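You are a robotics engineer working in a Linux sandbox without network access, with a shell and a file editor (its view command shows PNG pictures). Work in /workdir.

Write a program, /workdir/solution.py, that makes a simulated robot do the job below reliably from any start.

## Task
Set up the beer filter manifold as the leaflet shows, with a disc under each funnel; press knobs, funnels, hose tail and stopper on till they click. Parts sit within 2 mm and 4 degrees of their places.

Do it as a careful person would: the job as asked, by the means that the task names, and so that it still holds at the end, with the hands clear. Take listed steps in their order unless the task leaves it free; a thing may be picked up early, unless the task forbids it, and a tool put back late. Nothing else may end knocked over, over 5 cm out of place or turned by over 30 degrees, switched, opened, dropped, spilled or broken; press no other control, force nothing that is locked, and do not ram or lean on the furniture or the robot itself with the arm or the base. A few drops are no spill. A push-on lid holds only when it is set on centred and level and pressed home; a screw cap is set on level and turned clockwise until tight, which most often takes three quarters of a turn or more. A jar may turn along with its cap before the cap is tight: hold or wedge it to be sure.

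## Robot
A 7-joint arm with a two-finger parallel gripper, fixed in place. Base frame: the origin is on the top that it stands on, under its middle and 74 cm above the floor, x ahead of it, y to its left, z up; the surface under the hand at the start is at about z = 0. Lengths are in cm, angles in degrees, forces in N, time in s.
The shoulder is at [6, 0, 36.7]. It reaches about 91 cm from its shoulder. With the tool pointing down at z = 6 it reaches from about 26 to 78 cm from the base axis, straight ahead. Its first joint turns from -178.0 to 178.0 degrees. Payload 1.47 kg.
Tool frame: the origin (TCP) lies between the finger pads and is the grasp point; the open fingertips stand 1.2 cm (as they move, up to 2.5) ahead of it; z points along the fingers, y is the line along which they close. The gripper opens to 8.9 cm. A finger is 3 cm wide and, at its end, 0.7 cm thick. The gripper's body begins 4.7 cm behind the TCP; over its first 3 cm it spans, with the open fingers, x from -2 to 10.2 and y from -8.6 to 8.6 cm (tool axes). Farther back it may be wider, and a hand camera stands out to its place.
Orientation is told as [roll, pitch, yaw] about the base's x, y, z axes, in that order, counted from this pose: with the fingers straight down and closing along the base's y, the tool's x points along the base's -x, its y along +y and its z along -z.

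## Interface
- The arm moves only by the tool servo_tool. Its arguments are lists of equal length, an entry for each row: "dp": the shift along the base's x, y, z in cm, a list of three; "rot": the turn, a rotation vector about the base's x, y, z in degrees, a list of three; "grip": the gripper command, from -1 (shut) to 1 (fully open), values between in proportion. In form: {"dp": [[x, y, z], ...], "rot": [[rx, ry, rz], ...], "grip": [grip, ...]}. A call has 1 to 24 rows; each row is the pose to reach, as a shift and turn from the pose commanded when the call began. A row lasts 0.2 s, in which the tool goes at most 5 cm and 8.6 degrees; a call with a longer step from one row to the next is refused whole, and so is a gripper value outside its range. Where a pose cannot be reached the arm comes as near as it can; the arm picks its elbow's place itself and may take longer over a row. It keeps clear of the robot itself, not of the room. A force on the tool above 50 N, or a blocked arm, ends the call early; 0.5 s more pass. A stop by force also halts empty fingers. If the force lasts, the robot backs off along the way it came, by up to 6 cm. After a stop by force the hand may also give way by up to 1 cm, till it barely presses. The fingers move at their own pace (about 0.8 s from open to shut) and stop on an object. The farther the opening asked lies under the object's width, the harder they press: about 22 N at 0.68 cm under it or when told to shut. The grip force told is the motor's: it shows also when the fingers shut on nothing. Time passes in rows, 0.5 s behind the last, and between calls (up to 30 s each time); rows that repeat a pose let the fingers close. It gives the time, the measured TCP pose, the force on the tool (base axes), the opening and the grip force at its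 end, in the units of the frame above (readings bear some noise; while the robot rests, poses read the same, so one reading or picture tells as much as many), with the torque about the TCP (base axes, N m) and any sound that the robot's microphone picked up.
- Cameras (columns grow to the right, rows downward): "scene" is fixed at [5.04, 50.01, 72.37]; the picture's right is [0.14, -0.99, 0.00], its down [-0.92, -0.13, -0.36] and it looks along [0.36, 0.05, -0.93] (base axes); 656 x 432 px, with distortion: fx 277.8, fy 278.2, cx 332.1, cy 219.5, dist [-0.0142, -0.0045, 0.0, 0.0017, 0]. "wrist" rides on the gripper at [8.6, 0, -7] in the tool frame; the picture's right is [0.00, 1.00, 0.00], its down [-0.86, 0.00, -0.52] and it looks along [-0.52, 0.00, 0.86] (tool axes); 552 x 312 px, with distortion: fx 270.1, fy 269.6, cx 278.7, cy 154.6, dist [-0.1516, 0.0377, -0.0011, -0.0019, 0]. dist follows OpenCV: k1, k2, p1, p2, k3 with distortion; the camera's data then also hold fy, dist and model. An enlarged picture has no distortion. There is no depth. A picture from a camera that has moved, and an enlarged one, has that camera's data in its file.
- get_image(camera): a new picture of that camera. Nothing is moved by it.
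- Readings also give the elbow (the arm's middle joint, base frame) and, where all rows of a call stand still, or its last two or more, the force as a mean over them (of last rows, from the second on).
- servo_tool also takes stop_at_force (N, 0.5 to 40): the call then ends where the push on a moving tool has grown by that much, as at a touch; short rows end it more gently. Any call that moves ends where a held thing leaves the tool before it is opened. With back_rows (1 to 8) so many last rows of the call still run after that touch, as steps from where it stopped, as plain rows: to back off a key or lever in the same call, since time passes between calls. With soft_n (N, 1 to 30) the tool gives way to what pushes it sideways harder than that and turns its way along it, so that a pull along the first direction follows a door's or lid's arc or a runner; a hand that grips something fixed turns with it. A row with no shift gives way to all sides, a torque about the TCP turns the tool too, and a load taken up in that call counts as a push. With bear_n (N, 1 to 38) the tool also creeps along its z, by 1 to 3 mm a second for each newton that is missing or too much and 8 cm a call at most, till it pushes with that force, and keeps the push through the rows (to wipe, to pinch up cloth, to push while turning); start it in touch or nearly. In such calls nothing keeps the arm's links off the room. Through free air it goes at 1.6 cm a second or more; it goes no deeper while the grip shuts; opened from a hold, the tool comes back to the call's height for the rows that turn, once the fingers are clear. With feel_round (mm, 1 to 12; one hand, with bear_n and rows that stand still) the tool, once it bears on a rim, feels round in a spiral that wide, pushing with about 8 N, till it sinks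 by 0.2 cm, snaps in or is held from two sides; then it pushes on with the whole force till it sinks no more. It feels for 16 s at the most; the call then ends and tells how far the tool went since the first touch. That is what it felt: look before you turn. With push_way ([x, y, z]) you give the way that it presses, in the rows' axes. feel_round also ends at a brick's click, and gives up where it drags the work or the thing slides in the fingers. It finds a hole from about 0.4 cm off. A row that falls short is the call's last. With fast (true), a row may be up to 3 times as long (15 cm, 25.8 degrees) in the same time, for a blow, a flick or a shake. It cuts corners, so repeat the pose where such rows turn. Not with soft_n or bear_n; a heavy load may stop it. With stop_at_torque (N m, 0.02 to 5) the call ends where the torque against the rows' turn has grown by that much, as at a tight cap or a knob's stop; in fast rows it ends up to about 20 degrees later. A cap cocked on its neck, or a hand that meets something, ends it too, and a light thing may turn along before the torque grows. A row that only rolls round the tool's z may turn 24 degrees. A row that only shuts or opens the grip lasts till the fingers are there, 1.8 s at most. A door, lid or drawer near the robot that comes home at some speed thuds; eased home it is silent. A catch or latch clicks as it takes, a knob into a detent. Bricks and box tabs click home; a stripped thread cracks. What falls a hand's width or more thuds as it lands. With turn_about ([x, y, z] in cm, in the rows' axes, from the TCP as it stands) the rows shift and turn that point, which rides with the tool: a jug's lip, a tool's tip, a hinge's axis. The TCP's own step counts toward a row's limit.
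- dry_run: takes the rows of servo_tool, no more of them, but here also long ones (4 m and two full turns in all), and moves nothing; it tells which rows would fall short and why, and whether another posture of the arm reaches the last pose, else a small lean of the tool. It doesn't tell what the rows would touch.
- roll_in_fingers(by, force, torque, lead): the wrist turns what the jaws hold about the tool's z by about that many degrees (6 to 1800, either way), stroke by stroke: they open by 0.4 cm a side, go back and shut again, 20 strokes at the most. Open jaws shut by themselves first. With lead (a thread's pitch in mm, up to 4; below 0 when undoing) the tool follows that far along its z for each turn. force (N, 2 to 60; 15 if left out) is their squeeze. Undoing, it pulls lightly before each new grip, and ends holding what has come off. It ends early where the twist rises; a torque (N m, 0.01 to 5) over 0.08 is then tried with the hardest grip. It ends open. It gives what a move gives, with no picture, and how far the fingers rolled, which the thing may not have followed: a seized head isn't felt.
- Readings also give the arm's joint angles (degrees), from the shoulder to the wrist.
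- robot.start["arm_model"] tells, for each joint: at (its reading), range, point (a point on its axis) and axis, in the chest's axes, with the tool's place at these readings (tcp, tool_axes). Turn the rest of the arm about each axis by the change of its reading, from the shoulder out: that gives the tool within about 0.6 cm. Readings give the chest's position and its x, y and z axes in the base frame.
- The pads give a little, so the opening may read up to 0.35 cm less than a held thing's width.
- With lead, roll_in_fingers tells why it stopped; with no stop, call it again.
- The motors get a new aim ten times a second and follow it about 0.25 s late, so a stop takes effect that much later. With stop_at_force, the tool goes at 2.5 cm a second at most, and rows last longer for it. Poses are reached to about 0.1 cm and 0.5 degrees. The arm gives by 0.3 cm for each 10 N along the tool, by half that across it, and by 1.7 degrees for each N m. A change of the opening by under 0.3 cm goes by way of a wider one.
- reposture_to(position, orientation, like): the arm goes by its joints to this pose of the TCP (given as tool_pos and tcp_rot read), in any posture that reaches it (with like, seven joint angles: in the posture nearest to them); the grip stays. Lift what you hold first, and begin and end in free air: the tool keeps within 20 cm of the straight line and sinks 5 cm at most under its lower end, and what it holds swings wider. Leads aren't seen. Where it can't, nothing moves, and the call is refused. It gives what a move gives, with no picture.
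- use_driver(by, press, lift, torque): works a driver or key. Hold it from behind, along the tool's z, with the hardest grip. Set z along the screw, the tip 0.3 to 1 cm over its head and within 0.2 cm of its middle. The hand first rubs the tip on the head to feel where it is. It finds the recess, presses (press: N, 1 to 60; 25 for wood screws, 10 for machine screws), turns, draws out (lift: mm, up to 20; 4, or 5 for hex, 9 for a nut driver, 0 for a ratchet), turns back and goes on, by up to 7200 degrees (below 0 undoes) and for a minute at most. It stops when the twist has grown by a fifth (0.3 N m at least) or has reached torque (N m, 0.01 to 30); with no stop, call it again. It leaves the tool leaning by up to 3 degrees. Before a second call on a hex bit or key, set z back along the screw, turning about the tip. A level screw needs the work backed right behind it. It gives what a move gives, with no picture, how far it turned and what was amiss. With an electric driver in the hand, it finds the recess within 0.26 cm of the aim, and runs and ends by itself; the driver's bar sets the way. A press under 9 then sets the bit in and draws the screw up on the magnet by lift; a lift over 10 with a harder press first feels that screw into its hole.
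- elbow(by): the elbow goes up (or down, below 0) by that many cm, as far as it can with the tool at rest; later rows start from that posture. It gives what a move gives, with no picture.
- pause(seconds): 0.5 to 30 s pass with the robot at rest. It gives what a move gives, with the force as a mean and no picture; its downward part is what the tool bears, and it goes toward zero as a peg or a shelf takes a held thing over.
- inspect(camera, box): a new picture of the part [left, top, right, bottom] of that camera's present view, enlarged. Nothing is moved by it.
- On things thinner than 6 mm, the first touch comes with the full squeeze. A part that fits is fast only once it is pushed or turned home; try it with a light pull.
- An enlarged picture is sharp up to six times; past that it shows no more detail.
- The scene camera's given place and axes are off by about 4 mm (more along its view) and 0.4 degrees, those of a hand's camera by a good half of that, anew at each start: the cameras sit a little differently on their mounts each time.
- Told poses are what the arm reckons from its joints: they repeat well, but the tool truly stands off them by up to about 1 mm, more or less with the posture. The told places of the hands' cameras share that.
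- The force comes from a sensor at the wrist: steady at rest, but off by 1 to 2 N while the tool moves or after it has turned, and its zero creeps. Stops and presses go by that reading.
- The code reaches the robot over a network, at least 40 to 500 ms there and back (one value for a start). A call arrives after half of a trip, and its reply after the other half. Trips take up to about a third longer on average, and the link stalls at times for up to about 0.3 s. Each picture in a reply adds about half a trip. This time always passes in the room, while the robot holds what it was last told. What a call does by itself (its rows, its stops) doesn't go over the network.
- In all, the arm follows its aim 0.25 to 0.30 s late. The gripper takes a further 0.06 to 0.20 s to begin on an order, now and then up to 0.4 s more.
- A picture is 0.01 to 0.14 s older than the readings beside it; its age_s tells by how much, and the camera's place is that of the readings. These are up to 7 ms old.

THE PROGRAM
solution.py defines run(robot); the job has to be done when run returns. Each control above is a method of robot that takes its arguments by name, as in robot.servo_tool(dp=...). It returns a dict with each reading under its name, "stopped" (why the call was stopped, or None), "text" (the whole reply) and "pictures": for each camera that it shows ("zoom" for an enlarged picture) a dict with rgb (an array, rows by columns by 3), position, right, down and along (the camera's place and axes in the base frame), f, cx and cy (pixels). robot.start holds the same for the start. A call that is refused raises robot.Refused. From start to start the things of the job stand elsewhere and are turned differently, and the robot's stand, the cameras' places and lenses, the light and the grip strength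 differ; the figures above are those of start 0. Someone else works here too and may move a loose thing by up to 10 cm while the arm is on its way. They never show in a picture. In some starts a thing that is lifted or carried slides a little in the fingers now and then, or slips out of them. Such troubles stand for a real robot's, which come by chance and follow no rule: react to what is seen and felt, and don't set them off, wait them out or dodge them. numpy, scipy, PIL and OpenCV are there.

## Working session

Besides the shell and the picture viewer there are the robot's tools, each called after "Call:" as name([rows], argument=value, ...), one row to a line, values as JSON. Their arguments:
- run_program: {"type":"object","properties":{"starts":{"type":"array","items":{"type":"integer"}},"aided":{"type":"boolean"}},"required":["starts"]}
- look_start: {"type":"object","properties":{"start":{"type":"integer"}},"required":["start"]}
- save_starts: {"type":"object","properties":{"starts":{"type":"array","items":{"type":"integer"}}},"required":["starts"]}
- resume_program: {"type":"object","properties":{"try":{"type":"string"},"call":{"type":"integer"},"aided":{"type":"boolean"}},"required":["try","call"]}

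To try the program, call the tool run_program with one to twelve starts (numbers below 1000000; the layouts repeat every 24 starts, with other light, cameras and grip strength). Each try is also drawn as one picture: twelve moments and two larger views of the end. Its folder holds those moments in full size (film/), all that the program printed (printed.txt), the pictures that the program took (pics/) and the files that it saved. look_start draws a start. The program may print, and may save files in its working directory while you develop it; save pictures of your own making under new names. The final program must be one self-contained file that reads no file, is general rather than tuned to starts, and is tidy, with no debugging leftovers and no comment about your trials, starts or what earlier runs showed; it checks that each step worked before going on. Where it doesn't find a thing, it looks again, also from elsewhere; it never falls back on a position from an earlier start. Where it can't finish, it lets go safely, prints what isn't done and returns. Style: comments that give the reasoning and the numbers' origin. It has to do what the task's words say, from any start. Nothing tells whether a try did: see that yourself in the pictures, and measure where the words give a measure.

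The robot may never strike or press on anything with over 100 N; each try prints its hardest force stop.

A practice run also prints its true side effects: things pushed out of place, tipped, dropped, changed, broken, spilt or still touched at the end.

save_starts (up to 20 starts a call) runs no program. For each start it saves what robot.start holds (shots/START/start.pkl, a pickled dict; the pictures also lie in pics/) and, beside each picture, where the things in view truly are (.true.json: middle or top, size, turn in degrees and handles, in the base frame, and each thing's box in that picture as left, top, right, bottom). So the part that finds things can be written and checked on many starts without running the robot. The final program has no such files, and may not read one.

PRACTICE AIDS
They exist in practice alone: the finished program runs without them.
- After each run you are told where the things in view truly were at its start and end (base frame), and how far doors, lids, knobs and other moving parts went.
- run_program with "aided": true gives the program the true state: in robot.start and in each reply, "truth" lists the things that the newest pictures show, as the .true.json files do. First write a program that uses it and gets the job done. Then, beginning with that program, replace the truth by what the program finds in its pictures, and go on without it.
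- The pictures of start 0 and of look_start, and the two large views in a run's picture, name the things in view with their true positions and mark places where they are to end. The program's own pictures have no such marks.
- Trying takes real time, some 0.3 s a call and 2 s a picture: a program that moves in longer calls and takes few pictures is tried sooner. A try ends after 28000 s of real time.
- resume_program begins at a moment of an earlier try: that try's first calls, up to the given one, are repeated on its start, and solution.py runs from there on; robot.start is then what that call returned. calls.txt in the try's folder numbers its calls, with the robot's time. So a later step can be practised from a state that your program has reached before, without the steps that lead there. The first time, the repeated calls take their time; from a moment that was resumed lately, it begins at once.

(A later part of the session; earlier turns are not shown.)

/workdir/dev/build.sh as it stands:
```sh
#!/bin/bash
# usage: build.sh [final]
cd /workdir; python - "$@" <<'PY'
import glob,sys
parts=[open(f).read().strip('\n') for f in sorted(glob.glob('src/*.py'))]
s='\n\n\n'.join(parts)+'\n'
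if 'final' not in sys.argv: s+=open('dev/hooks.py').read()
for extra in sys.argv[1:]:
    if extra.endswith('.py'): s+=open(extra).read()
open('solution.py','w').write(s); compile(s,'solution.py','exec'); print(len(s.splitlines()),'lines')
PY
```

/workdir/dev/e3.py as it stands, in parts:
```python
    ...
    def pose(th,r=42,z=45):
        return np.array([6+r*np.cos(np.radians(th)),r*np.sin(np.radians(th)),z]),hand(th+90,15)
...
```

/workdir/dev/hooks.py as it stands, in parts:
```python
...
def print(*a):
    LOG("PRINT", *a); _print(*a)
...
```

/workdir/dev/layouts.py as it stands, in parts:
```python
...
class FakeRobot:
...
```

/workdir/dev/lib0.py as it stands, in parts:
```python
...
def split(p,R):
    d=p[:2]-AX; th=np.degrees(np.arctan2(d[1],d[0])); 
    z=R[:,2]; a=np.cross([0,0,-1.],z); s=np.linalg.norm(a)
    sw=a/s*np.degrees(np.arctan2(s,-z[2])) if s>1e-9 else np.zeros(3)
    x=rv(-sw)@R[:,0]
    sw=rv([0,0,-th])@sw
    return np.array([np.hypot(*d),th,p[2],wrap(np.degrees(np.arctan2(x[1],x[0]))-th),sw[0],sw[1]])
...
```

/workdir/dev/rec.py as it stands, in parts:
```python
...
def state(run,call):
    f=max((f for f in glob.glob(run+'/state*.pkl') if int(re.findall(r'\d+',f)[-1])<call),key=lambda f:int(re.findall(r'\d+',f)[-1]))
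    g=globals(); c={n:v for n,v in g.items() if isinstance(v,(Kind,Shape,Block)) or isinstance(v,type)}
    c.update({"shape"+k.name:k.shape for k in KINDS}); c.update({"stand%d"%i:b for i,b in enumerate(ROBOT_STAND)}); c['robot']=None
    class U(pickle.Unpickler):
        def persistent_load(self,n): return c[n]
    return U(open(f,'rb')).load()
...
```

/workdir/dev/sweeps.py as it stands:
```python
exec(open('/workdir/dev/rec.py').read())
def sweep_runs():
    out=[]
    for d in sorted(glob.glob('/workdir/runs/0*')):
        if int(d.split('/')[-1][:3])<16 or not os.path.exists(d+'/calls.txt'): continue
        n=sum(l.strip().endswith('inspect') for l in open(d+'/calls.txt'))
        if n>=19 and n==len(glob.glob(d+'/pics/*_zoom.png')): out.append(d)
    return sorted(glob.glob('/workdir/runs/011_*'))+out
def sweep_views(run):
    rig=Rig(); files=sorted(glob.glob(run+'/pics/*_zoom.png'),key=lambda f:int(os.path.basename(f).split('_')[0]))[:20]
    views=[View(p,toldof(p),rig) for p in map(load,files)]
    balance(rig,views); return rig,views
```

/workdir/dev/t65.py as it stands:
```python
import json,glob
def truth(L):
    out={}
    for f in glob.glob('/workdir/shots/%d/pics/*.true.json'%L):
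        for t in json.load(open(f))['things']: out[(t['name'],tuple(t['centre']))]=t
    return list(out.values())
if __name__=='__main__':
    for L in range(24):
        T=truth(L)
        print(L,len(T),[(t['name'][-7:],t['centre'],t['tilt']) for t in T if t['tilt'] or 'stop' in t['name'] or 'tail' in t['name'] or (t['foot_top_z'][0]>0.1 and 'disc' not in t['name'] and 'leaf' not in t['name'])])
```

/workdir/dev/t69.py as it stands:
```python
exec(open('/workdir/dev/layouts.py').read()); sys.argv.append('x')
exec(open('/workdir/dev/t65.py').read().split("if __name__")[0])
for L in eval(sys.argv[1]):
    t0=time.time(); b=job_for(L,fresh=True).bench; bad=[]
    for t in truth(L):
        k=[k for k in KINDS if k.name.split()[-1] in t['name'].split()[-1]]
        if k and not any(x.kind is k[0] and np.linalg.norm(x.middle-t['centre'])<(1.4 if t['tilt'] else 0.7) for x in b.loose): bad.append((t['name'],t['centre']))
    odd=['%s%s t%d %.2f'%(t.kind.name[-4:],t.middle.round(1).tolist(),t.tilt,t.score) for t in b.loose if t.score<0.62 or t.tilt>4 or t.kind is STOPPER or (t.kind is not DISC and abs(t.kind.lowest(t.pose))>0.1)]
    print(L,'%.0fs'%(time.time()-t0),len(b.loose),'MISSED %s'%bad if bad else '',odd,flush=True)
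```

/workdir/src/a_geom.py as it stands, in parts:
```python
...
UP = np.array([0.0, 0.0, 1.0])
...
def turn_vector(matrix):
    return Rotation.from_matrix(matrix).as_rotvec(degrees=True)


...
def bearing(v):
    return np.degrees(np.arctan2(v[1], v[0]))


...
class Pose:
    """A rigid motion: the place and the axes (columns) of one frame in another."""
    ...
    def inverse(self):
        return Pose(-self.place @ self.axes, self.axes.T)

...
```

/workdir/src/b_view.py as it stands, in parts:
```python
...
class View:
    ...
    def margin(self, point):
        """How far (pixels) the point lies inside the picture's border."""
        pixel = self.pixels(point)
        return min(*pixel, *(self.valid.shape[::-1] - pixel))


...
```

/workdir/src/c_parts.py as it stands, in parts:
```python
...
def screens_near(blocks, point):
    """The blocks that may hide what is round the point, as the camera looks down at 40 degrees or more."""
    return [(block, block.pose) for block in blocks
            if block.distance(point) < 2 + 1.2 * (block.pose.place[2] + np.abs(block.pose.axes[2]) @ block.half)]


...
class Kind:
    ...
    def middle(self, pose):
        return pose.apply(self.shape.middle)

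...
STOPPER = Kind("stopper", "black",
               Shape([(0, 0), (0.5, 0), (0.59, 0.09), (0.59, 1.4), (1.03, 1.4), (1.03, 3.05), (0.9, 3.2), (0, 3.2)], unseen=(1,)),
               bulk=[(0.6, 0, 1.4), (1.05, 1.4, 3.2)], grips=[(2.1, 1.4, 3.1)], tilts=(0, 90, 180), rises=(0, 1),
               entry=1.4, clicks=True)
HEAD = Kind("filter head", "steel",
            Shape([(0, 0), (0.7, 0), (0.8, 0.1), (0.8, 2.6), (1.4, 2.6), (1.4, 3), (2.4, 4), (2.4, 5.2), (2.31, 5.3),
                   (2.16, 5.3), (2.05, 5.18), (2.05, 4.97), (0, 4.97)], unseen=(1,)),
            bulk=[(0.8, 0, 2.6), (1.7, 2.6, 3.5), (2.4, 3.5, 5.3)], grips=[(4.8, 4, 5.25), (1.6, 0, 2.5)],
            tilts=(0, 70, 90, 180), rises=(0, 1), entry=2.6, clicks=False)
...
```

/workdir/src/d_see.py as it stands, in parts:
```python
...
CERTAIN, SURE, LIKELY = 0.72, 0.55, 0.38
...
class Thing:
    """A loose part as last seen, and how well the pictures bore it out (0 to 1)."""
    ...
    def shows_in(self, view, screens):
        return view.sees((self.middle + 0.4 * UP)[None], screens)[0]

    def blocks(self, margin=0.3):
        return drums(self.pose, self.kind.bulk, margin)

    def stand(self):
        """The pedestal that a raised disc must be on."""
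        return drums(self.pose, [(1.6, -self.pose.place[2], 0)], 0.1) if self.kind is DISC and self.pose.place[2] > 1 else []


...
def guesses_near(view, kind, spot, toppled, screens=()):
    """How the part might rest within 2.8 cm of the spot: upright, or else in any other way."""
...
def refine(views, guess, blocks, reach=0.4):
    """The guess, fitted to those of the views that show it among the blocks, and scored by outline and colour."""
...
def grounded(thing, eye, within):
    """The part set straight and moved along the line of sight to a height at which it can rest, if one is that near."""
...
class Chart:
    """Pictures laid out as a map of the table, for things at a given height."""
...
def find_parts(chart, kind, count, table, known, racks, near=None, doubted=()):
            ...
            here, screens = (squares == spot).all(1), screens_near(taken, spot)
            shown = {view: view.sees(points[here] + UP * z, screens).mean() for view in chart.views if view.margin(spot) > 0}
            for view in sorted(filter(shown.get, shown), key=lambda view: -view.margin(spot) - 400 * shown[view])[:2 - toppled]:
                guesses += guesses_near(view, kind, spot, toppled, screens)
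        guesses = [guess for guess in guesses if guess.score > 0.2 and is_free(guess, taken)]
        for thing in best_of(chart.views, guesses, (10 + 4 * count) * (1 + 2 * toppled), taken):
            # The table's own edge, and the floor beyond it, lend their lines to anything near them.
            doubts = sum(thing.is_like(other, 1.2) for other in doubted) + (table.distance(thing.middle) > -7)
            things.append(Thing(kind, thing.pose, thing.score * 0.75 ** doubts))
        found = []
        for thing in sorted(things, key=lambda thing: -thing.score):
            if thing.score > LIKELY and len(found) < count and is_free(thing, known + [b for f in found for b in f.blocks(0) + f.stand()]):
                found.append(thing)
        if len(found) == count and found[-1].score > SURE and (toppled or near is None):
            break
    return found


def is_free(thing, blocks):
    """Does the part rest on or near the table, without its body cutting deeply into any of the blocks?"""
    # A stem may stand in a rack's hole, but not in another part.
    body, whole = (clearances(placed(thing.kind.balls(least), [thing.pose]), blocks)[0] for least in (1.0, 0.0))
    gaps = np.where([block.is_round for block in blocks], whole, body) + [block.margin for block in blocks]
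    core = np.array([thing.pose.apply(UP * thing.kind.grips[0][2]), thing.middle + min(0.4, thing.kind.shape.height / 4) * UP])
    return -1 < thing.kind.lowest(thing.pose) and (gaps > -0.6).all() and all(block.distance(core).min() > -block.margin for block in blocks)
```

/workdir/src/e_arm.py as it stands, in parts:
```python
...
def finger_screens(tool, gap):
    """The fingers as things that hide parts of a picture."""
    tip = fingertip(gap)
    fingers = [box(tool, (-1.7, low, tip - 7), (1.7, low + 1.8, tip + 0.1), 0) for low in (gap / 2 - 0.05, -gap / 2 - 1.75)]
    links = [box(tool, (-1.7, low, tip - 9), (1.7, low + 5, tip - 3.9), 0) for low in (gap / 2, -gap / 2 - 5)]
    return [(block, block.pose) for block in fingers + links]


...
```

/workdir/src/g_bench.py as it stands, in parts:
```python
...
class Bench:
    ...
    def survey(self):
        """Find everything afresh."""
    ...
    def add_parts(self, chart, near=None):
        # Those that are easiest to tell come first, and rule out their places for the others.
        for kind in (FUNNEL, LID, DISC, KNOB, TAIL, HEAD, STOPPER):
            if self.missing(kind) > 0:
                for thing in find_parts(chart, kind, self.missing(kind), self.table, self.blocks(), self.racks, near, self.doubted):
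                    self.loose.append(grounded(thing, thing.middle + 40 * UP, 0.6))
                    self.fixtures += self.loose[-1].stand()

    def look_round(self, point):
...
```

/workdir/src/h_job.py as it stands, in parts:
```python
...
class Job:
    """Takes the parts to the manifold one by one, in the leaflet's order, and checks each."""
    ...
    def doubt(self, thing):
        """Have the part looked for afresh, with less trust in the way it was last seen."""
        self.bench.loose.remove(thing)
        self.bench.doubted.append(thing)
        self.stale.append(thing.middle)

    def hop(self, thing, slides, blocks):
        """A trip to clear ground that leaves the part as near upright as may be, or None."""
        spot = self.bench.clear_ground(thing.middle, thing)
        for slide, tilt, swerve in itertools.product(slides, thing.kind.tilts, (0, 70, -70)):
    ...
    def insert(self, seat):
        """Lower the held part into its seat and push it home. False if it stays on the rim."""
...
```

```bash
cd /workdir && cat src/e_arm.py; cat dev/rec.py | head -40
```

```text
class Setback(Exception):
    """A step did not work; the job may go on from a fresh look."""


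class Refusal(Setback):
    """The robot would not make a move."""


class Dropped(Setback):
    """The held part has left the fingers."""


DOWN = np.diag([-1.0, 1.0, -1.0])  # the tool's axes at roll, pitch and yaw 0
WIDEST = 8.88


def hand(place, heading, lean=0.0):
    """A tool pose with the camera toward the heading and the fingers leaning that way from straight down."""
    return Pose(place, turn([0, 0, heading - 180]) @ DOWN @ turn([0, lean, 0]))


def fingertip(gap):
    """How far the fingertips stand ahead of the TCP: they swing on links 5.5 cm long."""
    return np.sqrt(5.5 ** 2 - (gap / 2 - 0.85) ** 2) - 3.0


def touching(point, lean, gap):
    """A tool pose with the fingertips on the point: flat, or with their lower corner if they lean."""
    axes = hand(point, 0, lean).axes
    return Pose(point - axes @ [-1.4 * np.sign(lean), 0, fingertip(gap)], axes)


def hand_balls(gap):
    """Balls (x, y, z, radius) in the tool frame that enclose the hand at this opening."""
    tip, y = fingertip(gap), gap / 2
    finger = ([(x, y + 0.35, tip - 0.33, 0.35) for x in (-1.3, -0.65, 0, 0.65, 1.3)]
              + [(x, y + 0.7, tip - back, 0.7) for x in (-1, 0, 1) for back in (1.35, 2.4, 3.5)]
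              + [(0, y + out, tip - back, 1.6) for out, back in ((1.5, 4.9), (2.6, 6.0), (3.7, 7.2), (3.2, 8.6))])
    half = finger + [(0, 1, -6.9, 2.3), (0, 3.2, -7, 2.4), (0, 2.5, -10, 3.5), (0, 2, -14, 4.1)]
    middle = ([(9.3, 0, -8.2, 2.6), (6, 0, -11, 1.6), (-4, 0, -9.2, 2.4), (-4, 0, -11.5, 2.4)]  # the camera, and the box on the back
              + [(0, 0, z, 5.2) for z in (-18, -22, -26)])
    return np.array(half + [(x, -side, z, r) for x, side, z, r in half] + middle)


def finger_screens(tool, gap):
    """The fingers as things that hide parts of a picture."""
    tip = fingertip(gap)
    fingers = [box(tool, (-1.7, low, tip - 7), (1.7, low + 1.8, tip + 0.1), 0) for low in (gap / 2 - 0.05, -gap / 2 - 1.75)]
    links = [box(tool, (-1.7, low, tip - 9), (1.7, low + 5, tip - 3.9), 0) for low in (gap / 2, -gap / 2 - 5)]
    return [(block, block.pose) for block in fingers + links]


class Kinematics:
    """The arm's joints as robot.start tells them."""

    def __init__(self, start):
        model, chest = start["arm_model"], np.array(start["chest position"])
        self.at, self.axes, self.points = np.array(model["at"]), unit(model["axis"]), np.array(model["point"]) + chest
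        self.tool = Pose(np.array(model["tcp"]) + chest, Rotation.from_matrix(np.array(model["tool_axes"]).T).as_matrix())
        # A few degrees are kept from each stop; below 30 the elbow is all but straight.
        self.limits = np.array(model["range"]) + [5.0, -5.0]
        self.limits[3] = 30, self.limits[3, 1] + 2

    def forward(self, joints):
        """For rows of joint angles: the tool's places and axes, and the joints' points and axes."""
        axes, shift, points, ways = np.tile(np.eye(3), (len(joints), 1, 1)), np.zeros((len(joints), 3)), [], []
        for j, (way, point) in enumerate(zip(self.axes, self.points)):
            points.append(axes @ point + shift)
            ways.append(axes @ way)
            axes = axes @ turn(np.outer(joints[:, j] - self.at[j], way))
            shift = points[-1] - axes @ point
        return axes @ self.tool.place + shift, axes @ self.tool.axes, np.stack(points, 1), np.stack(ways, 1)

    def poses(self, joints):
        return [Pose(*both) for both in zip(*self.forward(joints)[:2])]

    def solve(self, poses, seeds=None):
        """Joint angles for each pose, with the elbow up or else near the seeds, and whether they reach it."""
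        places, axes = np.array([p.place for p in poses]), np.array([p.axes for p in poses])
        if seeds is None:
            wrists = places - 24 * axes[:, :, 2] - SHOULDER
            base = bearing(wrists.T)
            heading = np.array([bearing(turn(swing(a[:, 2], -UP)) @ a[:, 0]) for a in axes])
            seeds = np.outer(np.ones(len(poses)), [0, 10, 0, 120, 0, 50, 0])
            seeds[:, 0], seeds[:, 6] = base, wrap(base - heading)
        joints = np.array(np.broadcast_to(seeds, (len(poses), 7)), float)
        rest = joints.copy()
        for step in range(45):
            now, now_axes, points, ways = self.forward(joints)
            # A radian of turn counts like 20 cm, about the hand's length.
            error = np.c_[places - now, 20 * np.radians(turn_vector(axes @ now_axes.transpose(0, 2, 1)))]
            rates = np.concatenate([np.cross(ways, now[:, None] - points), 20 * ways], 2)
            inverse = rates @ np.linalg.inv(rates.transpose(0, 2, 1) @ rates + (9 if step < 15 else 0.5) * np.eye(6))
            wish = np.clip(joints, *(self.limits + [6, -6]).T) - joints
            wish[:, 2] += 0.5 * (rest - joints)[:, 2]
            wish = np.radians(wish) * (step < 35)
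            change = wish + np.einsum("nji,ni->nj", inverse, error - np.einsum("nji,nj->ni", rates, wish))
            change = np.degrees(change) / np.maximum(np.abs(change).max(1, keepdims=True) / 0.3, 1)
            joints = np.clip(joints + change, *self.limits.T)
        return joints, np.linalg.norm(error, axis=1) < 0.1

    def link_balls(self, joints):
        """Balls along the forearm, from the elbow to the wrist."""
        points = self.forward(joints)[2]
        centres = np.stack([points[:, 3] + (points[:, 5] - points[:, 3]) * t for t in np.linspace(0, 1, 6)], 1)
        return np.concatenate([centres, np.full(centres.shape[:2] + (1,), 7.5)], 2)


def through(corners, step):
    """Poses that lead from the first corner straight through the others, at most that many cm and 6 degrees apart."""
    poses = []
    for a, b in zip(corners, corners[1:]):
        shift, spin = b.place - a.place, turn_vector(b.axes @ a.axes.T)
        count = int(np.ceil(max(np.linalg.norm(shift) / step, np.linalg.norm(spin) / 6) - 1e-6))
        poses += [Pose(a.place + shift * t, turn(spin * t) @ a.axes) for t in np.linspace(0, 1, count + 1)[1:]]
    return poses


class Arm:
    """The robot's controls, with the pose last commanded, the latest readings and the sounds heard."""

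    def __init__(self, robot):
        self.robot, self.kinematics, self.rig, self.sounds = robot, Kinematics(robot.start), Rig(), []
        self.grip, self.load, self.is_still = 1.0, None, True
        self.note(robot.start)
        self.aim, self.lens = self.tool, robot.start["pictures"]["wrist"]
        self.mount = self.tool.inverse() @ Pose(self.lens["position"], np.array([self.lens[k] for k in ("right", "down", "along")]).T)

    def note(self, reading):
        if "tool_pos" in reading:
            self.tool = Pose(reading["tool_pos"], Rotation.from_euler("xyz", reading["tcp_rot"], degrees=True).as_matrix() @ DOWN)
            self.joints, self.force = np.array(reading["joint angles"]), np.array(reading["contact_force"])
            self.gap = reading["finger_gap"]
        self.sounds += re.findall(r"snap|pop", " ".join(re.findall(r"heard:.*", reading["text"])))
        return reading

    def run(self, control, aim, **arguments):
        """Make a call that should end with the tool commanded to the aim; True if it ran to its end."""
        try:
            stopped = self.note(getattr(self.robot, control)(**arguments))["stopped"]
        except self.robot.Refused as refusal:
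            raise Refusal(f"a move was refused: {refusal}") from refusal
        self.is_still = control != "reposture_to"  # the arm is still settling when that call returns
        if stopped and "on the row's line" in stopped:
            way = aim.place - self.aim.place
            share = np.clip((self.tool.place - self.aim.place) @ way / max(way @ way, 1e-9), 0, 1)
            self.aim = self.aim.turned(share * turn_vector(aim.axes @ self.aim.axes.T), self.aim.place).shifted(share * way)
        else:
            self.aim = self.tool if stopped or "bear_n" in arguments else aim
        if self.load and self.gap < 0.7:  # no part is that thin
            self.load = None
            raise Dropped("it slipped out of the fingers")
        return not stopped

    def rows(self, poses, **options):
        for first in range(0, len(poses), 24):
            batch = poses[first:first + 24]
            if not self.run("servo_tool", batch[-1], **self.offsets(batch), **options):
                return False
        return True

    def offsets(self, poses):
        return dict(dp=[(p.place - self.aim.place).tolist() for p in poses], grip=[self.grip] * len(poses),
                    rot=[turn_vector(p.axes @ self.aim.axes.T).tolist() for p in poses])

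    def line(self, goal, step=2.0, **options):
        """Go straight to the goal, by that many cm a row; True if nothing stopped the tool."""
        return self.rows(through([self.aim, goal], step), **options)

    def shift(self, by, step=2.0, **options):
        return self.line(self.aim.shifted(by), step, **options)

    def trim(self, goal, within=0.04):
        """Work off what the motors leave between the told pose and a goal close by."""
        for _ in range(3):
            miss, twist = goal.place - self.tool.place, turn_vector(goal.axes @ self.tool.axes.T)
            if np.linalg.norm(miss) < within and np.linalg.norm(twist) < 0.5:
                break
            self.line(self.aim.turned(twist, self.aim.place).shifted(miss), 0.5)

    def can_reach(self, goal):
        poses = through([self.aim, goal], 4) or [goal]
        return "fall short" not in self.note(self.robot.dry_run(**self.offsets(poses)))["text"]

    def feel_round(self, force):
        """Bear down with that force and feel, in a spiral 4 mm wide, for the way in."""
        self.rows([self.aim] * 3, bear_n=force, feel_round=4, push_way=[0, 0, -1])

    def lowest(self):
        """The height of the hand's lowest point."""
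        balls = placed(hand_balls(self.gap), [self.tool])[0]
        return (balls[:, 2] - balls[:, 3]).min()

    def has_clicked(self):
        """Was the last sound that of a part going home, and not that of one coming off?"""
        return self.sounds[-1:] == ["snap"]

    def open_to(self, gap):
        self.grip = float(np.clip(2 * gap / WIDEST - 1, -1, 1))
        self.rows([self.aim])

    def by_joints(self, joints, pose):
        # Yaw first, so that roll and pitch come out right for a level hand too.
        yaw = bearing((pose.axes @ DOWN)[:, 0])
        rest = turn(-yaw * UP) @ pose.axes @ DOWN
        angles = [bearing([rest[1, 1], -rest[1, 2]]), bearing([rest[0, 0], -rest[2, 0]]), yaw]
        return self.run("reposture_to", pose, position=pose.place.tolist(), orientation=np.array(angles).tolist(), like=joints.tolist())

    def held(self):
        """The pose of the part in the fingers."""
        return self.tool @ self.load.tool.inverse()

    def load_pieces(self):
        return [(self.load.kind.shape, self.held())] if self.load else []

    def camera(self, tool=None):
        return (tool or self.tool) @ self.mount @ self.rig.error

    def enlarged(self, corners):
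        if not self.is_still:
            self.run("pause", self.aim, seconds=0.5)
        picture = self.note(self.robot.inspect(camera="wrist", box=[int(c) for c in corners]))["pictures"]["zoom"]
        # Taking the camera's pose from the tool's keeps pictures and moves in one frame.
        return View(picture, self.tool @ self.mount, self.rig, finger_screens(self.tool, self.gap))

    def close_view(self, points, room):
        """An enlarged picture of the points, with that much room (cm) round each."""
        lens, size = self.lens, np.array(self.lens["rgb"].shape[1::-1])
        around = (np.reshape(points, (-1, 1, 3)) + room * np.vstack([np.eye(3), -np.eye(3)])).reshape(-1, 3)
        seen = self.camera().local(around)
        seen = np.c_[np.clip(seen[:, :2] / np.maximum(seen[:, 2:], 1), -1.3, 1.3), np.ones(len(seen))]
        matrix = np.array([[lens["f"], 0, lens["cx"]], [0, lens["fy"], lens["cy"]], [0, 0, 1]])
        pixels = cv2.projectPoints(seen, np.zeros(3), np.zeros(3), matrix, np.array(lens["dist"], float))[0][:, 0]
        # The picture keeps the camera's proportions, and is sharp up to six times.
        half = size / 2 * np.clip((np.ptp(pixels, axis=0) / size).max(), 1 / 5, 1)
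        middle = np.clip((pixels.min(0) + pixels.max(0)) / 2, half, size - half)
        return self.enlarged([*(middle - half), *(middle + half)])
"""recorded views of a run, by call number, with the Job state of that step"""
import sys,glob,re,pickle,os
sys.path.insert(0,'/workdir/dev'); from ld import load
for _f in sorted(glob.glob('/workdir/src/[a-h]*.py')): exec(compile(open(_f).read(),_f,'exec'))
def toldof(p): return Pose(p['position'],np.array([p[k] for k in ('right','down','along')]).T)
def picture(run,call):
    calls=[int(l.split()[0]) for l in open(run+'/calls.txt') if l.strip().endswith('inspect')]
    files=sorted(glob.glob(run+'/pics/*_zoom.png'),key=lambda f:int(os.path.basename(f).split('_')[0]))
    return load(files[calls.index(call)-len(calls)])
def state(run,call):
    f=max((f for f in glob.glob(run+'/state*.pkl') if int(re.findall(r'\d+',f)[-1])<call),key=lambda f:int(re.findall(r'\d+',f)[-1]))
    g=globals(); c={n:v for n,v in g.items() if isinstance(v,(Kind,Shape,Block)) or isinstance(v,type)}
    c.update({"shape"+k.name:k.shape for k in KINDS}); c.update({"stand%d"%i:b for i,b in enumerate(ROBOT_STAND)}); c['robot']=None
    class U(pickle.Unpickler):
        def persistent_load(self,n): return c[n]
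    return U(open(f,'rb')).load()
def view_at(run,call,gap):
    job=state(run,call); p=picture(run,call); told=toldof(p); tool=told@job.arm.mount.inverse()
    job.arm.tool,job.arm.gap=tool,gap
    return job,View(p,told,job.arm.rig,finger_screens(tool,gap))
def lines(run,pat):
    return [(int(re.search(r'#(\d+)',l).group(1)),l.strip()) for l in open(run+'/log.txt') if re.search(pat,l)]
def marked(view,pieces,screens=(),text=''):
    im=np.ascontiguousarray(np.clip(view.picture["rgb"][...,::-1]*1.15,0,255).astype(np.uint8))
    for p in Outline(view,pieces,screens).pixels: cv2.circle(im,tuple((p*16).astype(int).tolist()),14,(0,255,0),-1,cv2.LINE_AA,4)
    cv2.putText(im,text,(4,300),0,0.55,(0,0,255),2); return im
def grid_sheet(ims,cols,out='/tmp/a.png',k=1.0):
    ims=[cv2.resize(i,(int(552*k),int(312*k)),interpolation=cv2.INTER_AREA) for i in ims]; ims=ims+[ims[0]*0]*(-len(ims)%cols)
    cv2.imwrite(out,np.vstack([np.hstack(ims[i:i+cols]) for i in range(0,len(ims),cols)]))
```

```bash
cd /workdir && cat src/f_plan.py
```

```text
TABLE = box(Pose(), (-200, -200, -10), (200, 200, 0), 0)
CLUTTER = box(Pose(), (-200, -200, -10), (200, 200, 5), 0)  # ways keep above this, in case a part has been moved
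TOUCH = 4.0  # N: the force reading is off by up to 2 while the tool moves
ROOM = 1.3  # how much wider than a part the fingers open for it
LEANS = [0] + [sign * lean for lean in (6, 13, 25, 40, 55, 70, 90, 115, 135, 155) for sign in (1, -1)]
JOINT_STEPS = np.array([2, 2, 2, 2, 4, 4, 6.0])  # degrees by which each joint moves the hand some 2 cm
LOOK_BACK = 10.0  # from this far behind a grasp, the part shows in the middle of the picture
HOVER = 3.0  # a carried part arrives this high over its seat's rim, as it may have slid down in the fingers


class Grasp:
    """A way to hold a part: the tool's pose in the part's frame, the width between the pads, and its worth."""

    def __init__(self, kind, tool, width, worth=0.0):
        self.kind, self.tool, self.width, self.worth = kind, tool, width, worth

    def balls(self):
        """The held part, in the tool's frame."""
        return placed(self.kind.balls(), [self.tool.inverse()])[0]


def working_hand(width):
    """The hand both shut on that width and opened for it."""
    return np.vstack([hand_balls(width), hand_balls(width + ROOM)])


def spun(pose, degrees):
    """The same place and axis, turned about that axis by so much from where its y is level."""
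    return Pose(pose.place, turn(UP * bearing(pose.axis)) @ turn([0, angle(pose.axis, UP), 0]) @ turn(UP * degrees))


def room(tools, balls, blocks):
    """The least gap that the balls keep from the blocks, at each of the tool's poses."""
    return clearances(placed(balls, tools), blocks).min(1)


def grasps(kind, lean, ends):
    """The grasps with the fingers at this lean to the part's axis that fit at both ends of a trip.

    An end is the part's pose there, the blocks that are there whichever way the hand is turned, and the gap to keep.
    """
    axes, depths = hand((0, 0, 0), 0, lean).axes, np.arange(-0.5, 1.6, 0.05)
    for (rank, (width, low, high)), x in itertools.product(enumerate(kind.grips), (0, -0.6, 0.6, -1.1, 1.1, -1.3, 1.3) if lean else [0]):
        # The middle of the gripped stretch comes at x on the pad (3 cm wide), and at some depth from the tip.
        along = np.linspace(low - high, high - low, 21) / 2
        cover = np.minimum(1.5 - np.abs(x + along * axes[2, 0]), depths[:, None] - along * axes[2, 2])
        firmness = np.clip(cover / 0.5, 0, 1).mean(1) * (high - low)
        tools = [Pose(UP * (low + high) / 2 - axes @ [x, 0, fingertip(width) - depth], axes) for depth in depths]
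        spare = room(tools, hand_balls(width + 0.8), drums(Pose(), kind.bulk, 0.1))
        for pose, blocks, gap in ends:
            sides = [room([frame @ tool for tool in tools], working_hand(width), blocks) for frame in (spun(pose, 0), spun(pose, 180))]
            spare = np.minimum(spare, np.maximum(*sides) - gap)
        # Pad that is left beyond the stretch keeps hold of a part that slides.
        reserve = depths + (high - low) / 2 * abs(axes[2, 2])
        worth = np.sqrt(firmness) + 0.3 * np.minimum(spare, 0.3) + 0.2 * np.minimum(reserve, 1.6)
        worth[(spare < 0) | (firmness < min(0.25, (high - low) ** 2 / 6))] = -np.inf
        # A part that is held askew or at the pad's edge turns more easily when it is pressed.
        doubt = 1.2 * rank + 0.2 * abs(x) + (0.25 + 0.007 * abs(lean) if lean else 0)
        if np.isfinite(worth.max()):
            yield Grasp(kind, tools[worth.argmax()], width, worth.max() - doubt)


def backed(tool, distance):
    """The tool drawn back from a grasp, between its own way and straight up, with the part between the fingers' planes."""
    return tool.shifted(distance * unit(UP - tool.axes[:, 1] * tool.axes[2, 1] - tool.axis))


def outward(tool):
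    """The level direction in which the open fingers come off a part, toward the camera's side."""
    return level(bearing(tool.axes[:, 1]) + 90)


def comes_free(kind, pose, slide, blocks):
    """Can the part be slid that way and then lifted, without getting deeper into any block than it is?"""
    shifts = [slide * share for share in (0, 0.3, 0.6, 1)] + [slide + up * UP for up in (0.7, 1.5, 3, 4.5, 6)]
    gaps = clearances(placed(kind.balls(), [pose.shifted(shift) for shift in shifts]), blocks)
    # A block that it is deep in is a rack, and out of a rack's hole it comes straight up and in no other way.
    return np.where(gaps[0] < -0.9, not slide.any(), gaps.min(0) > np.minimum(gaps[0], 0) - 0.25).all()


def is_near(a, b):
    return np.linalg.norm(a.place - b.place) < 2 and np.trace(a.axes.T @ b.axes) > 2.8  # turned by under 26 degrees


class Stance:
    """A pose to work at, the pose and joints with which the arm arrives for it, the room round the hand, and its worth."""

    def __init__(self, tool, arrival, joints, gap, worth):
        self.tool, self.arrival, self.joints, self.gap, self.worth = tool, arrival, joints, gap, worth
        self.slide = np.zeros(3)  # how the hand draws a part out from under something before it lifts it


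class Trip:
    """How a part gets to a goal: the grasp, and the stances in which it is taken and left."""

    def __init__(self, thing, goal, grasp, pick, place):
        self.thing, self.goal, self.grasp, self.pick, self.place = thing, goal, grasp, pick, place
        self.worth, self.station = grasp.worth + pick.worth + place.worth, None


class Planner:
    """Chooses poses and ways that the arm reaches and that keep clear of the blocks."""

    def __init__(self, arm):
        self.arm, self.kinematics, self.failed = arm, arm.kinematics, []

    def forearm_room(self, joints, blocks):
        return clearances(self.kinematics.link_balls(joints), [block for block in blocks if block not in ROBOT_STAND] + [TABLE]).min(1)

    def best(self, ways, balls, blocks, least, merits=0.0):
        """Of the ways (each a list of tool poses, from the work to where the arm arrives), the best stance, if any."""
        if not ways:
            return None
        gaps = room([pose for way in ways for pose in way], balls, blocks).reshape(len(ways), -1).min(1)
        worth = 0.5 * np.minimum(gaps, 1) + 0.08 * np.minimum(gaps, 4) + merits
        worth -= [sum(is_near(way[0], tool) or is_near(way[-1], tool) for tool in self.failed) for way in ways]
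        chosen = np.flatnonzero(gaps > least)
        if not len(chosen):
            return None
        joints, reached = self.kinematics.solve([ways[i][-1] for i in chosen])
        deepest, also = self.kinematics.solve([ways[i][0] for i in chosen], joints)
        low, high = self.kinematics.limits.T
        play = np.minimum(np.minimum(joints, deepest) - low, high - np.maximum(joints, deepest)).min(1)
        worth = worth[chosen] + 0.02 * np.minimum(play, 15) - np.abs(joints - self.arm.joints).sum(1) / 2500 - np.abs(joints[:, 2]) / 300
        worth[~reached | ~also | (self.forearm_room(deepest, blocks) < 0.5) | (np.abs(deepest - joints).max(1) > 40)] = -np.inf
        i = worth.argmax()
        way = ways[chosen[i]]
        return Stance(way[0], way[-1], joints[i], gaps[chosen[i]], worth[i]) if np.isfinite(worth[i]) else None

    def stance(self, pose, grasp, blocks, taking=False, slide=0.0):
        """The best turn of the hand round the part's axis, to bring the part to that pose or to take it from there."""
        kind, balls = grasp.kind, working_hand(grasp.width)
        tools = [spun(pose, a) @ grasp.tool for a in range(0, 360, 10)]
        tools = [tool for tool, gap in zip(tools, room(tools, balls, [TABLE]))
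                 if gap > 0.1 and tool.axis[2] < 0.05 and abs(tool.axes[2, 1]) < 0.36]
        if tools:
            tools = [tool for tool, gap in zip(tools, room(tools, balls, blocks))
                     if gap > 0 and (not slide or comes_free(kind, pose, slide * outward(tool), blocks))]
        ways, merits, screens = [], [], screens_near(blocks, pose.place) if taking and tools else []
        for tool in tools:
            out = tool.shifted(slide * outward(tool))
            arrival = backed(out, LOOK_BACK) if taking else out.shifted(UP * (kind.entry + HOVER))
            ways.append([tool, tool.shifted(slide / 2 * outward(tool))] + [out.shifted(UP * up) for up in (0, 1.5, 3.5, 6)]
                        + [backed(out, far) for far in (2, 4.5, 7)] + [arrival])
            is_hidden = is_screened(kind.middle(pose)[None] + 0.4 * UP, self.arm.camera(backed(out, 4)).place, screens)[0]
            merits.append(-0.5 * (angle(tool.axis, -UP) / 60) ** 1.5 - 1.5 * abs(tool.axes[2, 1]) - 0.5 * is_hidden)
        stance = self.best(ways, balls, blocks, 0.0, np.array(merits))
        if stance:
            stance.slide = slide * outward(stance.tool)
        return stance

    def trip(self, thing, goal, seat_blocks, blocks, slide=0.0):
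        """The best trip that brings the part to the goal, or None."""
        if not slide and not comes_free(thing.kind, thing.pose, np.zeros(3), blocks):
            return None
        # A disc on the table is so thin that the fingertips have to come closer to it.
        ends, best = [(thing.pose, [TABLE], 0.12 if thing.kind is DISC else 0.2), (goal, seat_blocks + [TABLE], 0.1)], None
        if apart(thing.middle, goal.place) < 3:
            ends.append((thing.pose, seat_blocks + [TABLE], 0.02))
        for lean in LEANS:
            for grasp in grasps(thing.kind, lean, ends):
                # No two stances are worth more than 2 together.
                pick = (best is None or grasp.worth + 2 > best.worth) and self.stance(thing.pose, grasp, blocks + seat_blocks, True, slide)
                place = pick and self.stance(goal, grasp, blocks)
                if place and (best is None or grasp.worth + pick.worth + place.worth > best.worth):
                    best = Trip(thing, goal, grasp, pick, place)
            if best and lean <= 0 and angle(thing.pose.axis, goal.axis) < 5 and min(best.pick.gap, best.place.gap) > 0.3:
                break
        return best

    def viewpoint(self, point, distance, heading, blocks, lean=15):
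        """A stance from which the point shows above the fingers, as near that heading and lean as may be."""
        ways, merits, lines = [], [], []
        for swerve, slant, far in itertools.product(range(-180, 180, 20), {lean, 5, 30}, (distance, distance + 8)):
            tool = hand((0, 0, 0), heading + swerve, slant)
            camera = self.arm.camera(tool)
            sight = far * camera.axes @ unit([0, -0.2, 1])
            ways.append([tool.shifted(point - sight - camera.place)])
            merits.append(-abs(swerve) / 100 - abs(slant - lean) / 50 - (far - distance) / 20)
            lines.append(np.c_[point - np.outer(np.linspace(0.3, 1, 15), sight), np.ones(15)])
        hidden = clearances(np.array(lines), blocks).min(1) < 0
        return self.best(ways, self.swept(), blocks + [TABLE], 2.0, np.array(merits) - 3 * hidden)

    def swept(self):
        balls = hand_balls(max(self.arm.gap, 0))
        return np.vstack([balls, self.arm.load.balls()]) if self.arm.load else balls

    def spare_room(self, poses, ends, blocks):
        """By how much the hand and its load keep more than 3 cm from the blocks, at each pose of a way between two ends."""
        gaps, places = room([*ends, *poses], self.swept(), blocks + [CLUTTER]), np.array([pose.place for pose in poses])
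        # Close to either end there is only as much room as the end itself has.
        wanted = np.min([gap - 0.3 + 0.25 * np.linalg.norm(places - end.place, axis=1) for end, gap in zip(ends, gaps)], axis=0)
        return gaps[2:] - np.minimum(wanted, 3)

    def room_along(self, corners, blocks):
        """The room to spare on a way that runs straight, in joint angles, from corner to corner."""
        joints = np.vstack([np.linspace(a, b, int((np.abs(b - a) / JOINT_STEPS).max()) + 2) for a, b in zip(corners, corners[1:])])
        poses, forearm = self.kinematics.poses(joints), self.forearm_room(joints, blocks)
        return min(self.spare_room(poses, (poses[0], poses[-1]), blocks).min(), forearm.min() - min(1, forearm[0], forearm[-1]) + 0.3)

    def way(self, goal, joints, blocks):
        """Joint angles of the corners of the lowest clear way from here to the goal."""
        start, best = self.arm.joints, (-np.inf, None)
        for height in (0, 13, 18, 24, 31, 38, 45):
            for inward in (False, True):
                ends = [Pose([*end.place[:2], max(end.place[2], height)], end.axes) for end in (self.arm.tool, goal)]
                if inward:
                    radii = [apart(end.place, SHOULDER) for end in ends]
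                    ends = [end.shifted(level(bearing(end.place - SHOULDER)) * (np.clip(r, 36, 46) - r)) for end, r in zip(ends, radii)]
                tops = self.kinematics.solve(ends, np.array([start, joints]))[0]  # as near as the arm comes will do
                corners = [start, *[top for top, end in zip(tops, (start, joints)) if np.abs(top - end).max() > 2], joints]
                spare = self.room_along(corners, blocks)
                if spare >= 0:
                    return corners
                best = max(best, (spare, corners), key=lambda pair: pair[0])
        if best[0] < -1.5:
            # From a little higher up, or to another goal, there may be one.
            self.failed.append(goal)
            self.arm.shift(6 * UP, 1.0, stop_at_force=TOUCH)
            raise Setback("there is no clear way")
        return best[1]

    def travel(self, goal, joints, blocks):
        corners = self.way(goal, joints, blocks)
        # In pieces, so that the arm's own way between them keeps to the one that was checked; short ones keep a load slow.
        piece = JOINT_STEPS * (6 if self.arm.load else 22)
        steps = np.vstack([np.linspace(a, b, int((np.abs(b - a) / piece).max()) + 2)[1:] for a, b in zip(corners, corners[1:])])
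        for step, pose in zip(steps, self.kinematics.poses(steps)[:-1] + [goal]):
            try:
                arrived = self.arm.by_joints(step, pose)
            except Refusal:
                # It found no way past itself. On the same way in rows, it picks its elbow's place anew.
                arrived = self.arm.rows(self.kinematics.poses(np.linspace(self.arm.joints, step, 72))[1:-1] + [pose])
            if not arrived:
                self.failed.append(goal)
                raise Setback("the arm was stopped on its way")

    def carry(self, lane, goal, joints, blocks):
        """Bring the load to the goal above the lane's points, slowly and as low as is clear. False if that can't be done.

        A part that slips out then lands close by, and gently.
        """
        arm = self.arm
        length = np.cumsum([0, *np.linalg.norm(np.diff(lane, axis=0), axis=1)])
        shares = np.linspace(0, 1, int(max(length[-1] / 1.9, abs(joints - arm.joints)[3:].max() / 5)) + 2)
        points = np.array([np.interp(shares * length[-1], length, column) for column in lane.T]).T
        # The hand is turned as on the joints' straight way, so that the wrist stays within its stops.
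        seeds = arm.joints + np.outer(shares, joints - arm.joints)
        places, axes = self.kinematics.forward(seeds)[:2]
        swerves = wrap(bearing((points - SHOULDER).T) - bearing((places - SHOULDER).T))
        flat, heights = [Pose(*both) for both in zip(points, turn(np.outer(swerves, UP)) @ axes)], np.arange(7.0, 45)
        clear = self.spare_room([pose.shifted(z * UP) for pose in flat for z in heights], (arm.aim, goal), blocks).reshape(len(flat), -1) >= 0
        needed = [arm.aim.place[2], *heights[clear.argmax(1)][1:-1], goal.place[2]]
        # It climbs and sinks no more steeply than 2 in 1, except over the ends.
        climbs = (needed - 2 * np.abs(shares - shares[:, None]) * max(length[-1], len(shares) / 2)).max(1)
        poses = [pose.shifted(z * UP) for pose, z in zip(flat, climbs)]
        seeds[:, 0] += swerves
        postures, reached = self.kinematics.solve(poses, seeds)
        # In rows the arm picks its elbow's place itself, so the forearm needs room to spare.
        if not (clear.any(1) & reached).all() or self.forearm_room(postures, blocks).min() < 2 or np.abs(np.diff(postures, axis=0)).max() > 25:
            return False
        return arm.rows(through([arm.aim, *poses], 2.0)) and arm.line(goal)
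```

```bash
cd /workdir && cat > dev/t80.py <<'EOF'
"""replay a run's first survey (pre-calibration rig) and look into the head search"""
exec(open('/workdir/dev/layouts.py').read())
exec(open('/workdir/dev/t65.py').read().split("if __name__")[0])
run=sys.argv[1]; live=state(run,80); job=Job(FakeRobot()); b=job.bench
rig,V=sweep_views(run); job.arm.rig=rig
for v in V: v.screens=finger_screens(v.told@live.arm.mount.inverse(),8.88)
print('live racks',[ (r.pose.place.round(1),bearing(r.pose.axes[:,0])) for r in live.bench.racks[::2]])
b.sweep=lambda:V; b.views_of=lambda *a,**k:[]
cal=calibrate; n=[0]
def calibrate(rig,views,pieces,pose):
    n[0]+=1
    return cal(rig,views,pieces,pose) if n[0]==1 else pose
b.survey()
print('rig',rig.error.place.round(2),turn_vector(rig.error.axes).round(2))
print([(t.kind.name[-4:],t.pose.place.round(1).tolist(),round(t.score,2),round(t.tilt)) for t in b.loose if t.kind in (HEAD,STOPPER)])
print([ (r.pose.place.round(1),bearing(r.pose.axes[:,0])) for r in b.racks[::2]])
b.loose=[t for t in b.loose if t.kind not in (HEAD,STOPPER)]; known=b.blocks(); ch=Chart(V)
true=Thing(HEAD,Pose(eval(sys.argv[2])),1)
r=refine(V,true,known); print('refined',r.middle.round(2),r.score,is_free(r,known))
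for v in V:
    if true.shows_in(v,[]):
        g=guesses_near(v,HEAD,np.round(true.middle/4)*4*[1,1,0],False,screens_near(known,true.middle))
        print(round(v.margin(true.middle)),[(x.middle.round(1).tolist(),round(x.score,2),is_free(x,known)) for x in g])
        for x in g:
            r=refine(V,x,known); print('    ->',r.middle.round(2),round(r.score,2),is_free(r,known))
EOF
OMP_NUM_THREADS=1 python dev/t80.py runs/054_start98 "(22.78,-19.73,1.0)"
```

```text
live racks [(array([ 22.8, -19.6,   1.8]), np.float64(86.0)), (array([ 44. , -16.8,   1.2]), np.float64(89.99999999999999))]
rig [ 0.01  0.06 -0.18] [-0.05 -0.08 -0.04]
[('head', [44.6, 5.5, 0.0], np.float64(0.75), 0), ('head', [13.1, -30.0, 0.0], np.float64(0.73), 0), ('head', [22.9, -19.6, 1.0], np.float64(0.64), 0), ('pper', [50.1, -14.7, 0.0], np.float64(0.89), 0)]
[(array([ 22.8, -20. ,   1.8]), np.float64(88.0)), (array([ 44. , -16.8,   1.2]), np.float64(92.0))]
refined [ 22.94 -19.62   3.31] 0.639152767355782 True
129 [([22.7, -19.3, 2.6], np.float64(0.7), np.False_), ([22.8, -19.6, 3.6], np.float64(0.7), True)]
    -> [ 22.74 -19.28   2.65] 0.0 False
    -> [ 22.94 -19.62   3.31] 0.64 True
34 [([23.0, -19.5, 2.6], np.float64(0.65), np.False_), ([23.3, -19.5, 3.6], np.float64(0.65), True)]
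    -> [ 22.96 -19.5    2.65] 0.0 False
    -> [ 22.95 -19.61   3.3 ] 0.64 True
```

```bash
cd /workdir && python - <<'EOF'
import sys; sys.path.insert(0,'dev'); from sub import sub
sub('d_see.py',("""            things.append(Thing(kind, thing.pose, thing.score * 0.75 ** doubts))
""","""            things.append(grounded(Thing(kind, thing.pose, thing.score * 0.75 ** doubts), thing.middle + 40 * UP, 0.6))
"""))
sub('g_bench.py',("""                    self.loose.append(grounded(thing, thing.middle + 40 * UP, 0.6))
                    self.fixtures += self.loose[-1].stand()
""","""                    self.loose.append(thing)
                    self.fixtures += thing.stand()
"""))
sub('h_job.py',("""        self.stale.append(thing.middle)

    def hop(""","""        self.stale.append(thing.middle)
        # One look-alike after another means that the part itself is somewhere else.
        self.lost |= sum(other.score < SURE for other in self.bench.doubted[-2:]) == 2

    def hop("""))
EOF
(OMP_NUM_THREADS=1 python dev/t69.py "range(0,12)" > /tmp/s0.txt 2>&1 &) ; OMP_NUM_THREADS=1 timeout 570 python dev/t69.py "range(12,24)" > /tmp/s1.txt 2>&1; sleep 5; cat /tmp/s0.txt /tmp/s1.txt | cut -c1-230
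```

```text
0 26s 17  ['pper[41.9, 23.2, 2.6] t0 0.88']
1 24s 17  ['pper[52.3, -15.2, 1.6] t0 0.86']
2 21s 17  ['head[22.7, -19.8, 3.6] t0 0.64', 'pper[49.9, -14.8, 1.6] t0 0.91']
3 47s 17 MISSED [('filter head', [27.2, -69.5, 2.7])] ['head[27.3, -69.2, 3.6] t0 0.72', 'head[23.1, -41.5, 2.0] t75 0.61', 'pper[49.0, -15.8, 2.6] t0 0.78']
4 44s 17  ['head[27.4, -13.2, 1.8] t70 0.69', 'pper[45.3, -2.9, 1.6] t0 0.89']
5 12s 17  ['pper[39.0, -40.2, 1.6] t0 0.89']
6 13s 17  ['tail[31.8, -28.3, 1.1] t88 0.66', 'pper[42.2, -2.8, 1.6] t0 0.87']
7 14s 17  ['tail[53.0, -11.7, 1.0] t89 0.65', 'pper[45.3, 4.7, 1.6] t0 0.88']
8 13s 17  ['pper[51.4, -26.5, 1.6] t0 0.90']
9 16s 17  ['pper[48.1, -5.1, 1.6] t0 0.87']
10 17s 17 MISSED [('filter head', [44.9, -41.7, 2.7])] ['head[44.6, -41.7, 3.6] t0 0.79', 'head[12.5, -26.1, 3.6] t0 0.72', 'pper[22.1, -46.9, 1.6] t0 0.91']
12 23s 17  ['pper[46.3, -17.6, 1.6] t0 0.88']
13 25s 17  ['tail[40.5, -11.1, 1.0] t89 0.66', 'pper[45.6, -0.6, 1.6] t0 0.88']
14 54s 17  ['head[20.5, -14.0, 2.0] t74 0.65', 'pper[46.5, -10.8, 1.6] t0 0.72']
15 14s 17  ['head[23.0, -13.0, 3.6] t0 0.78', 'pper[47.6, 1.4, 2.6] t0 0.84']
16 14s 17  ['pper[40.6, -29.8, 0.8] t0 0.89']
17 13s 17  ['pper[52.8, -20.6, 1.6] t0 0.88']
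18 14s 17  ['pper[15.5, -2.5, 1.6] t0 0.77']
19 14s 17  ['pper[41.7, 6.4, 2.6] t0 0.89']
20 13s 17  ['head[24.0, -19.6, 3.6] t0 0.72', 'head[24.4, -11.7, 3.6] t0 0.67', 'pper[46.4, 20.3, 1.6] t0 0.88']
21 13s 17  ['pper[47.4, -26.4, 1.6] t0 0.87']
22 13s 17  ['tail[36.2, 7.4, 3.4] t0 0.83', 'head[20.5, -22.2, 3.6] t0 0.79', 'pper[31.9, -31.2, 1.6] t0 0.87']
23 49s 17  ['head[25.9, -13.4, 1.7] t67 0.61', 'pper[49.9, -21.7, 1.6] t0 0.89']
```

```bash
cd /workdir && cat /tmp/s0.txt | tail -1 | cut -c1-200; dev/build.sh
```

```text
11 17s 17  ['pper[41.9, 6.3, 1.6] t0 0.91']
2127 lines
```

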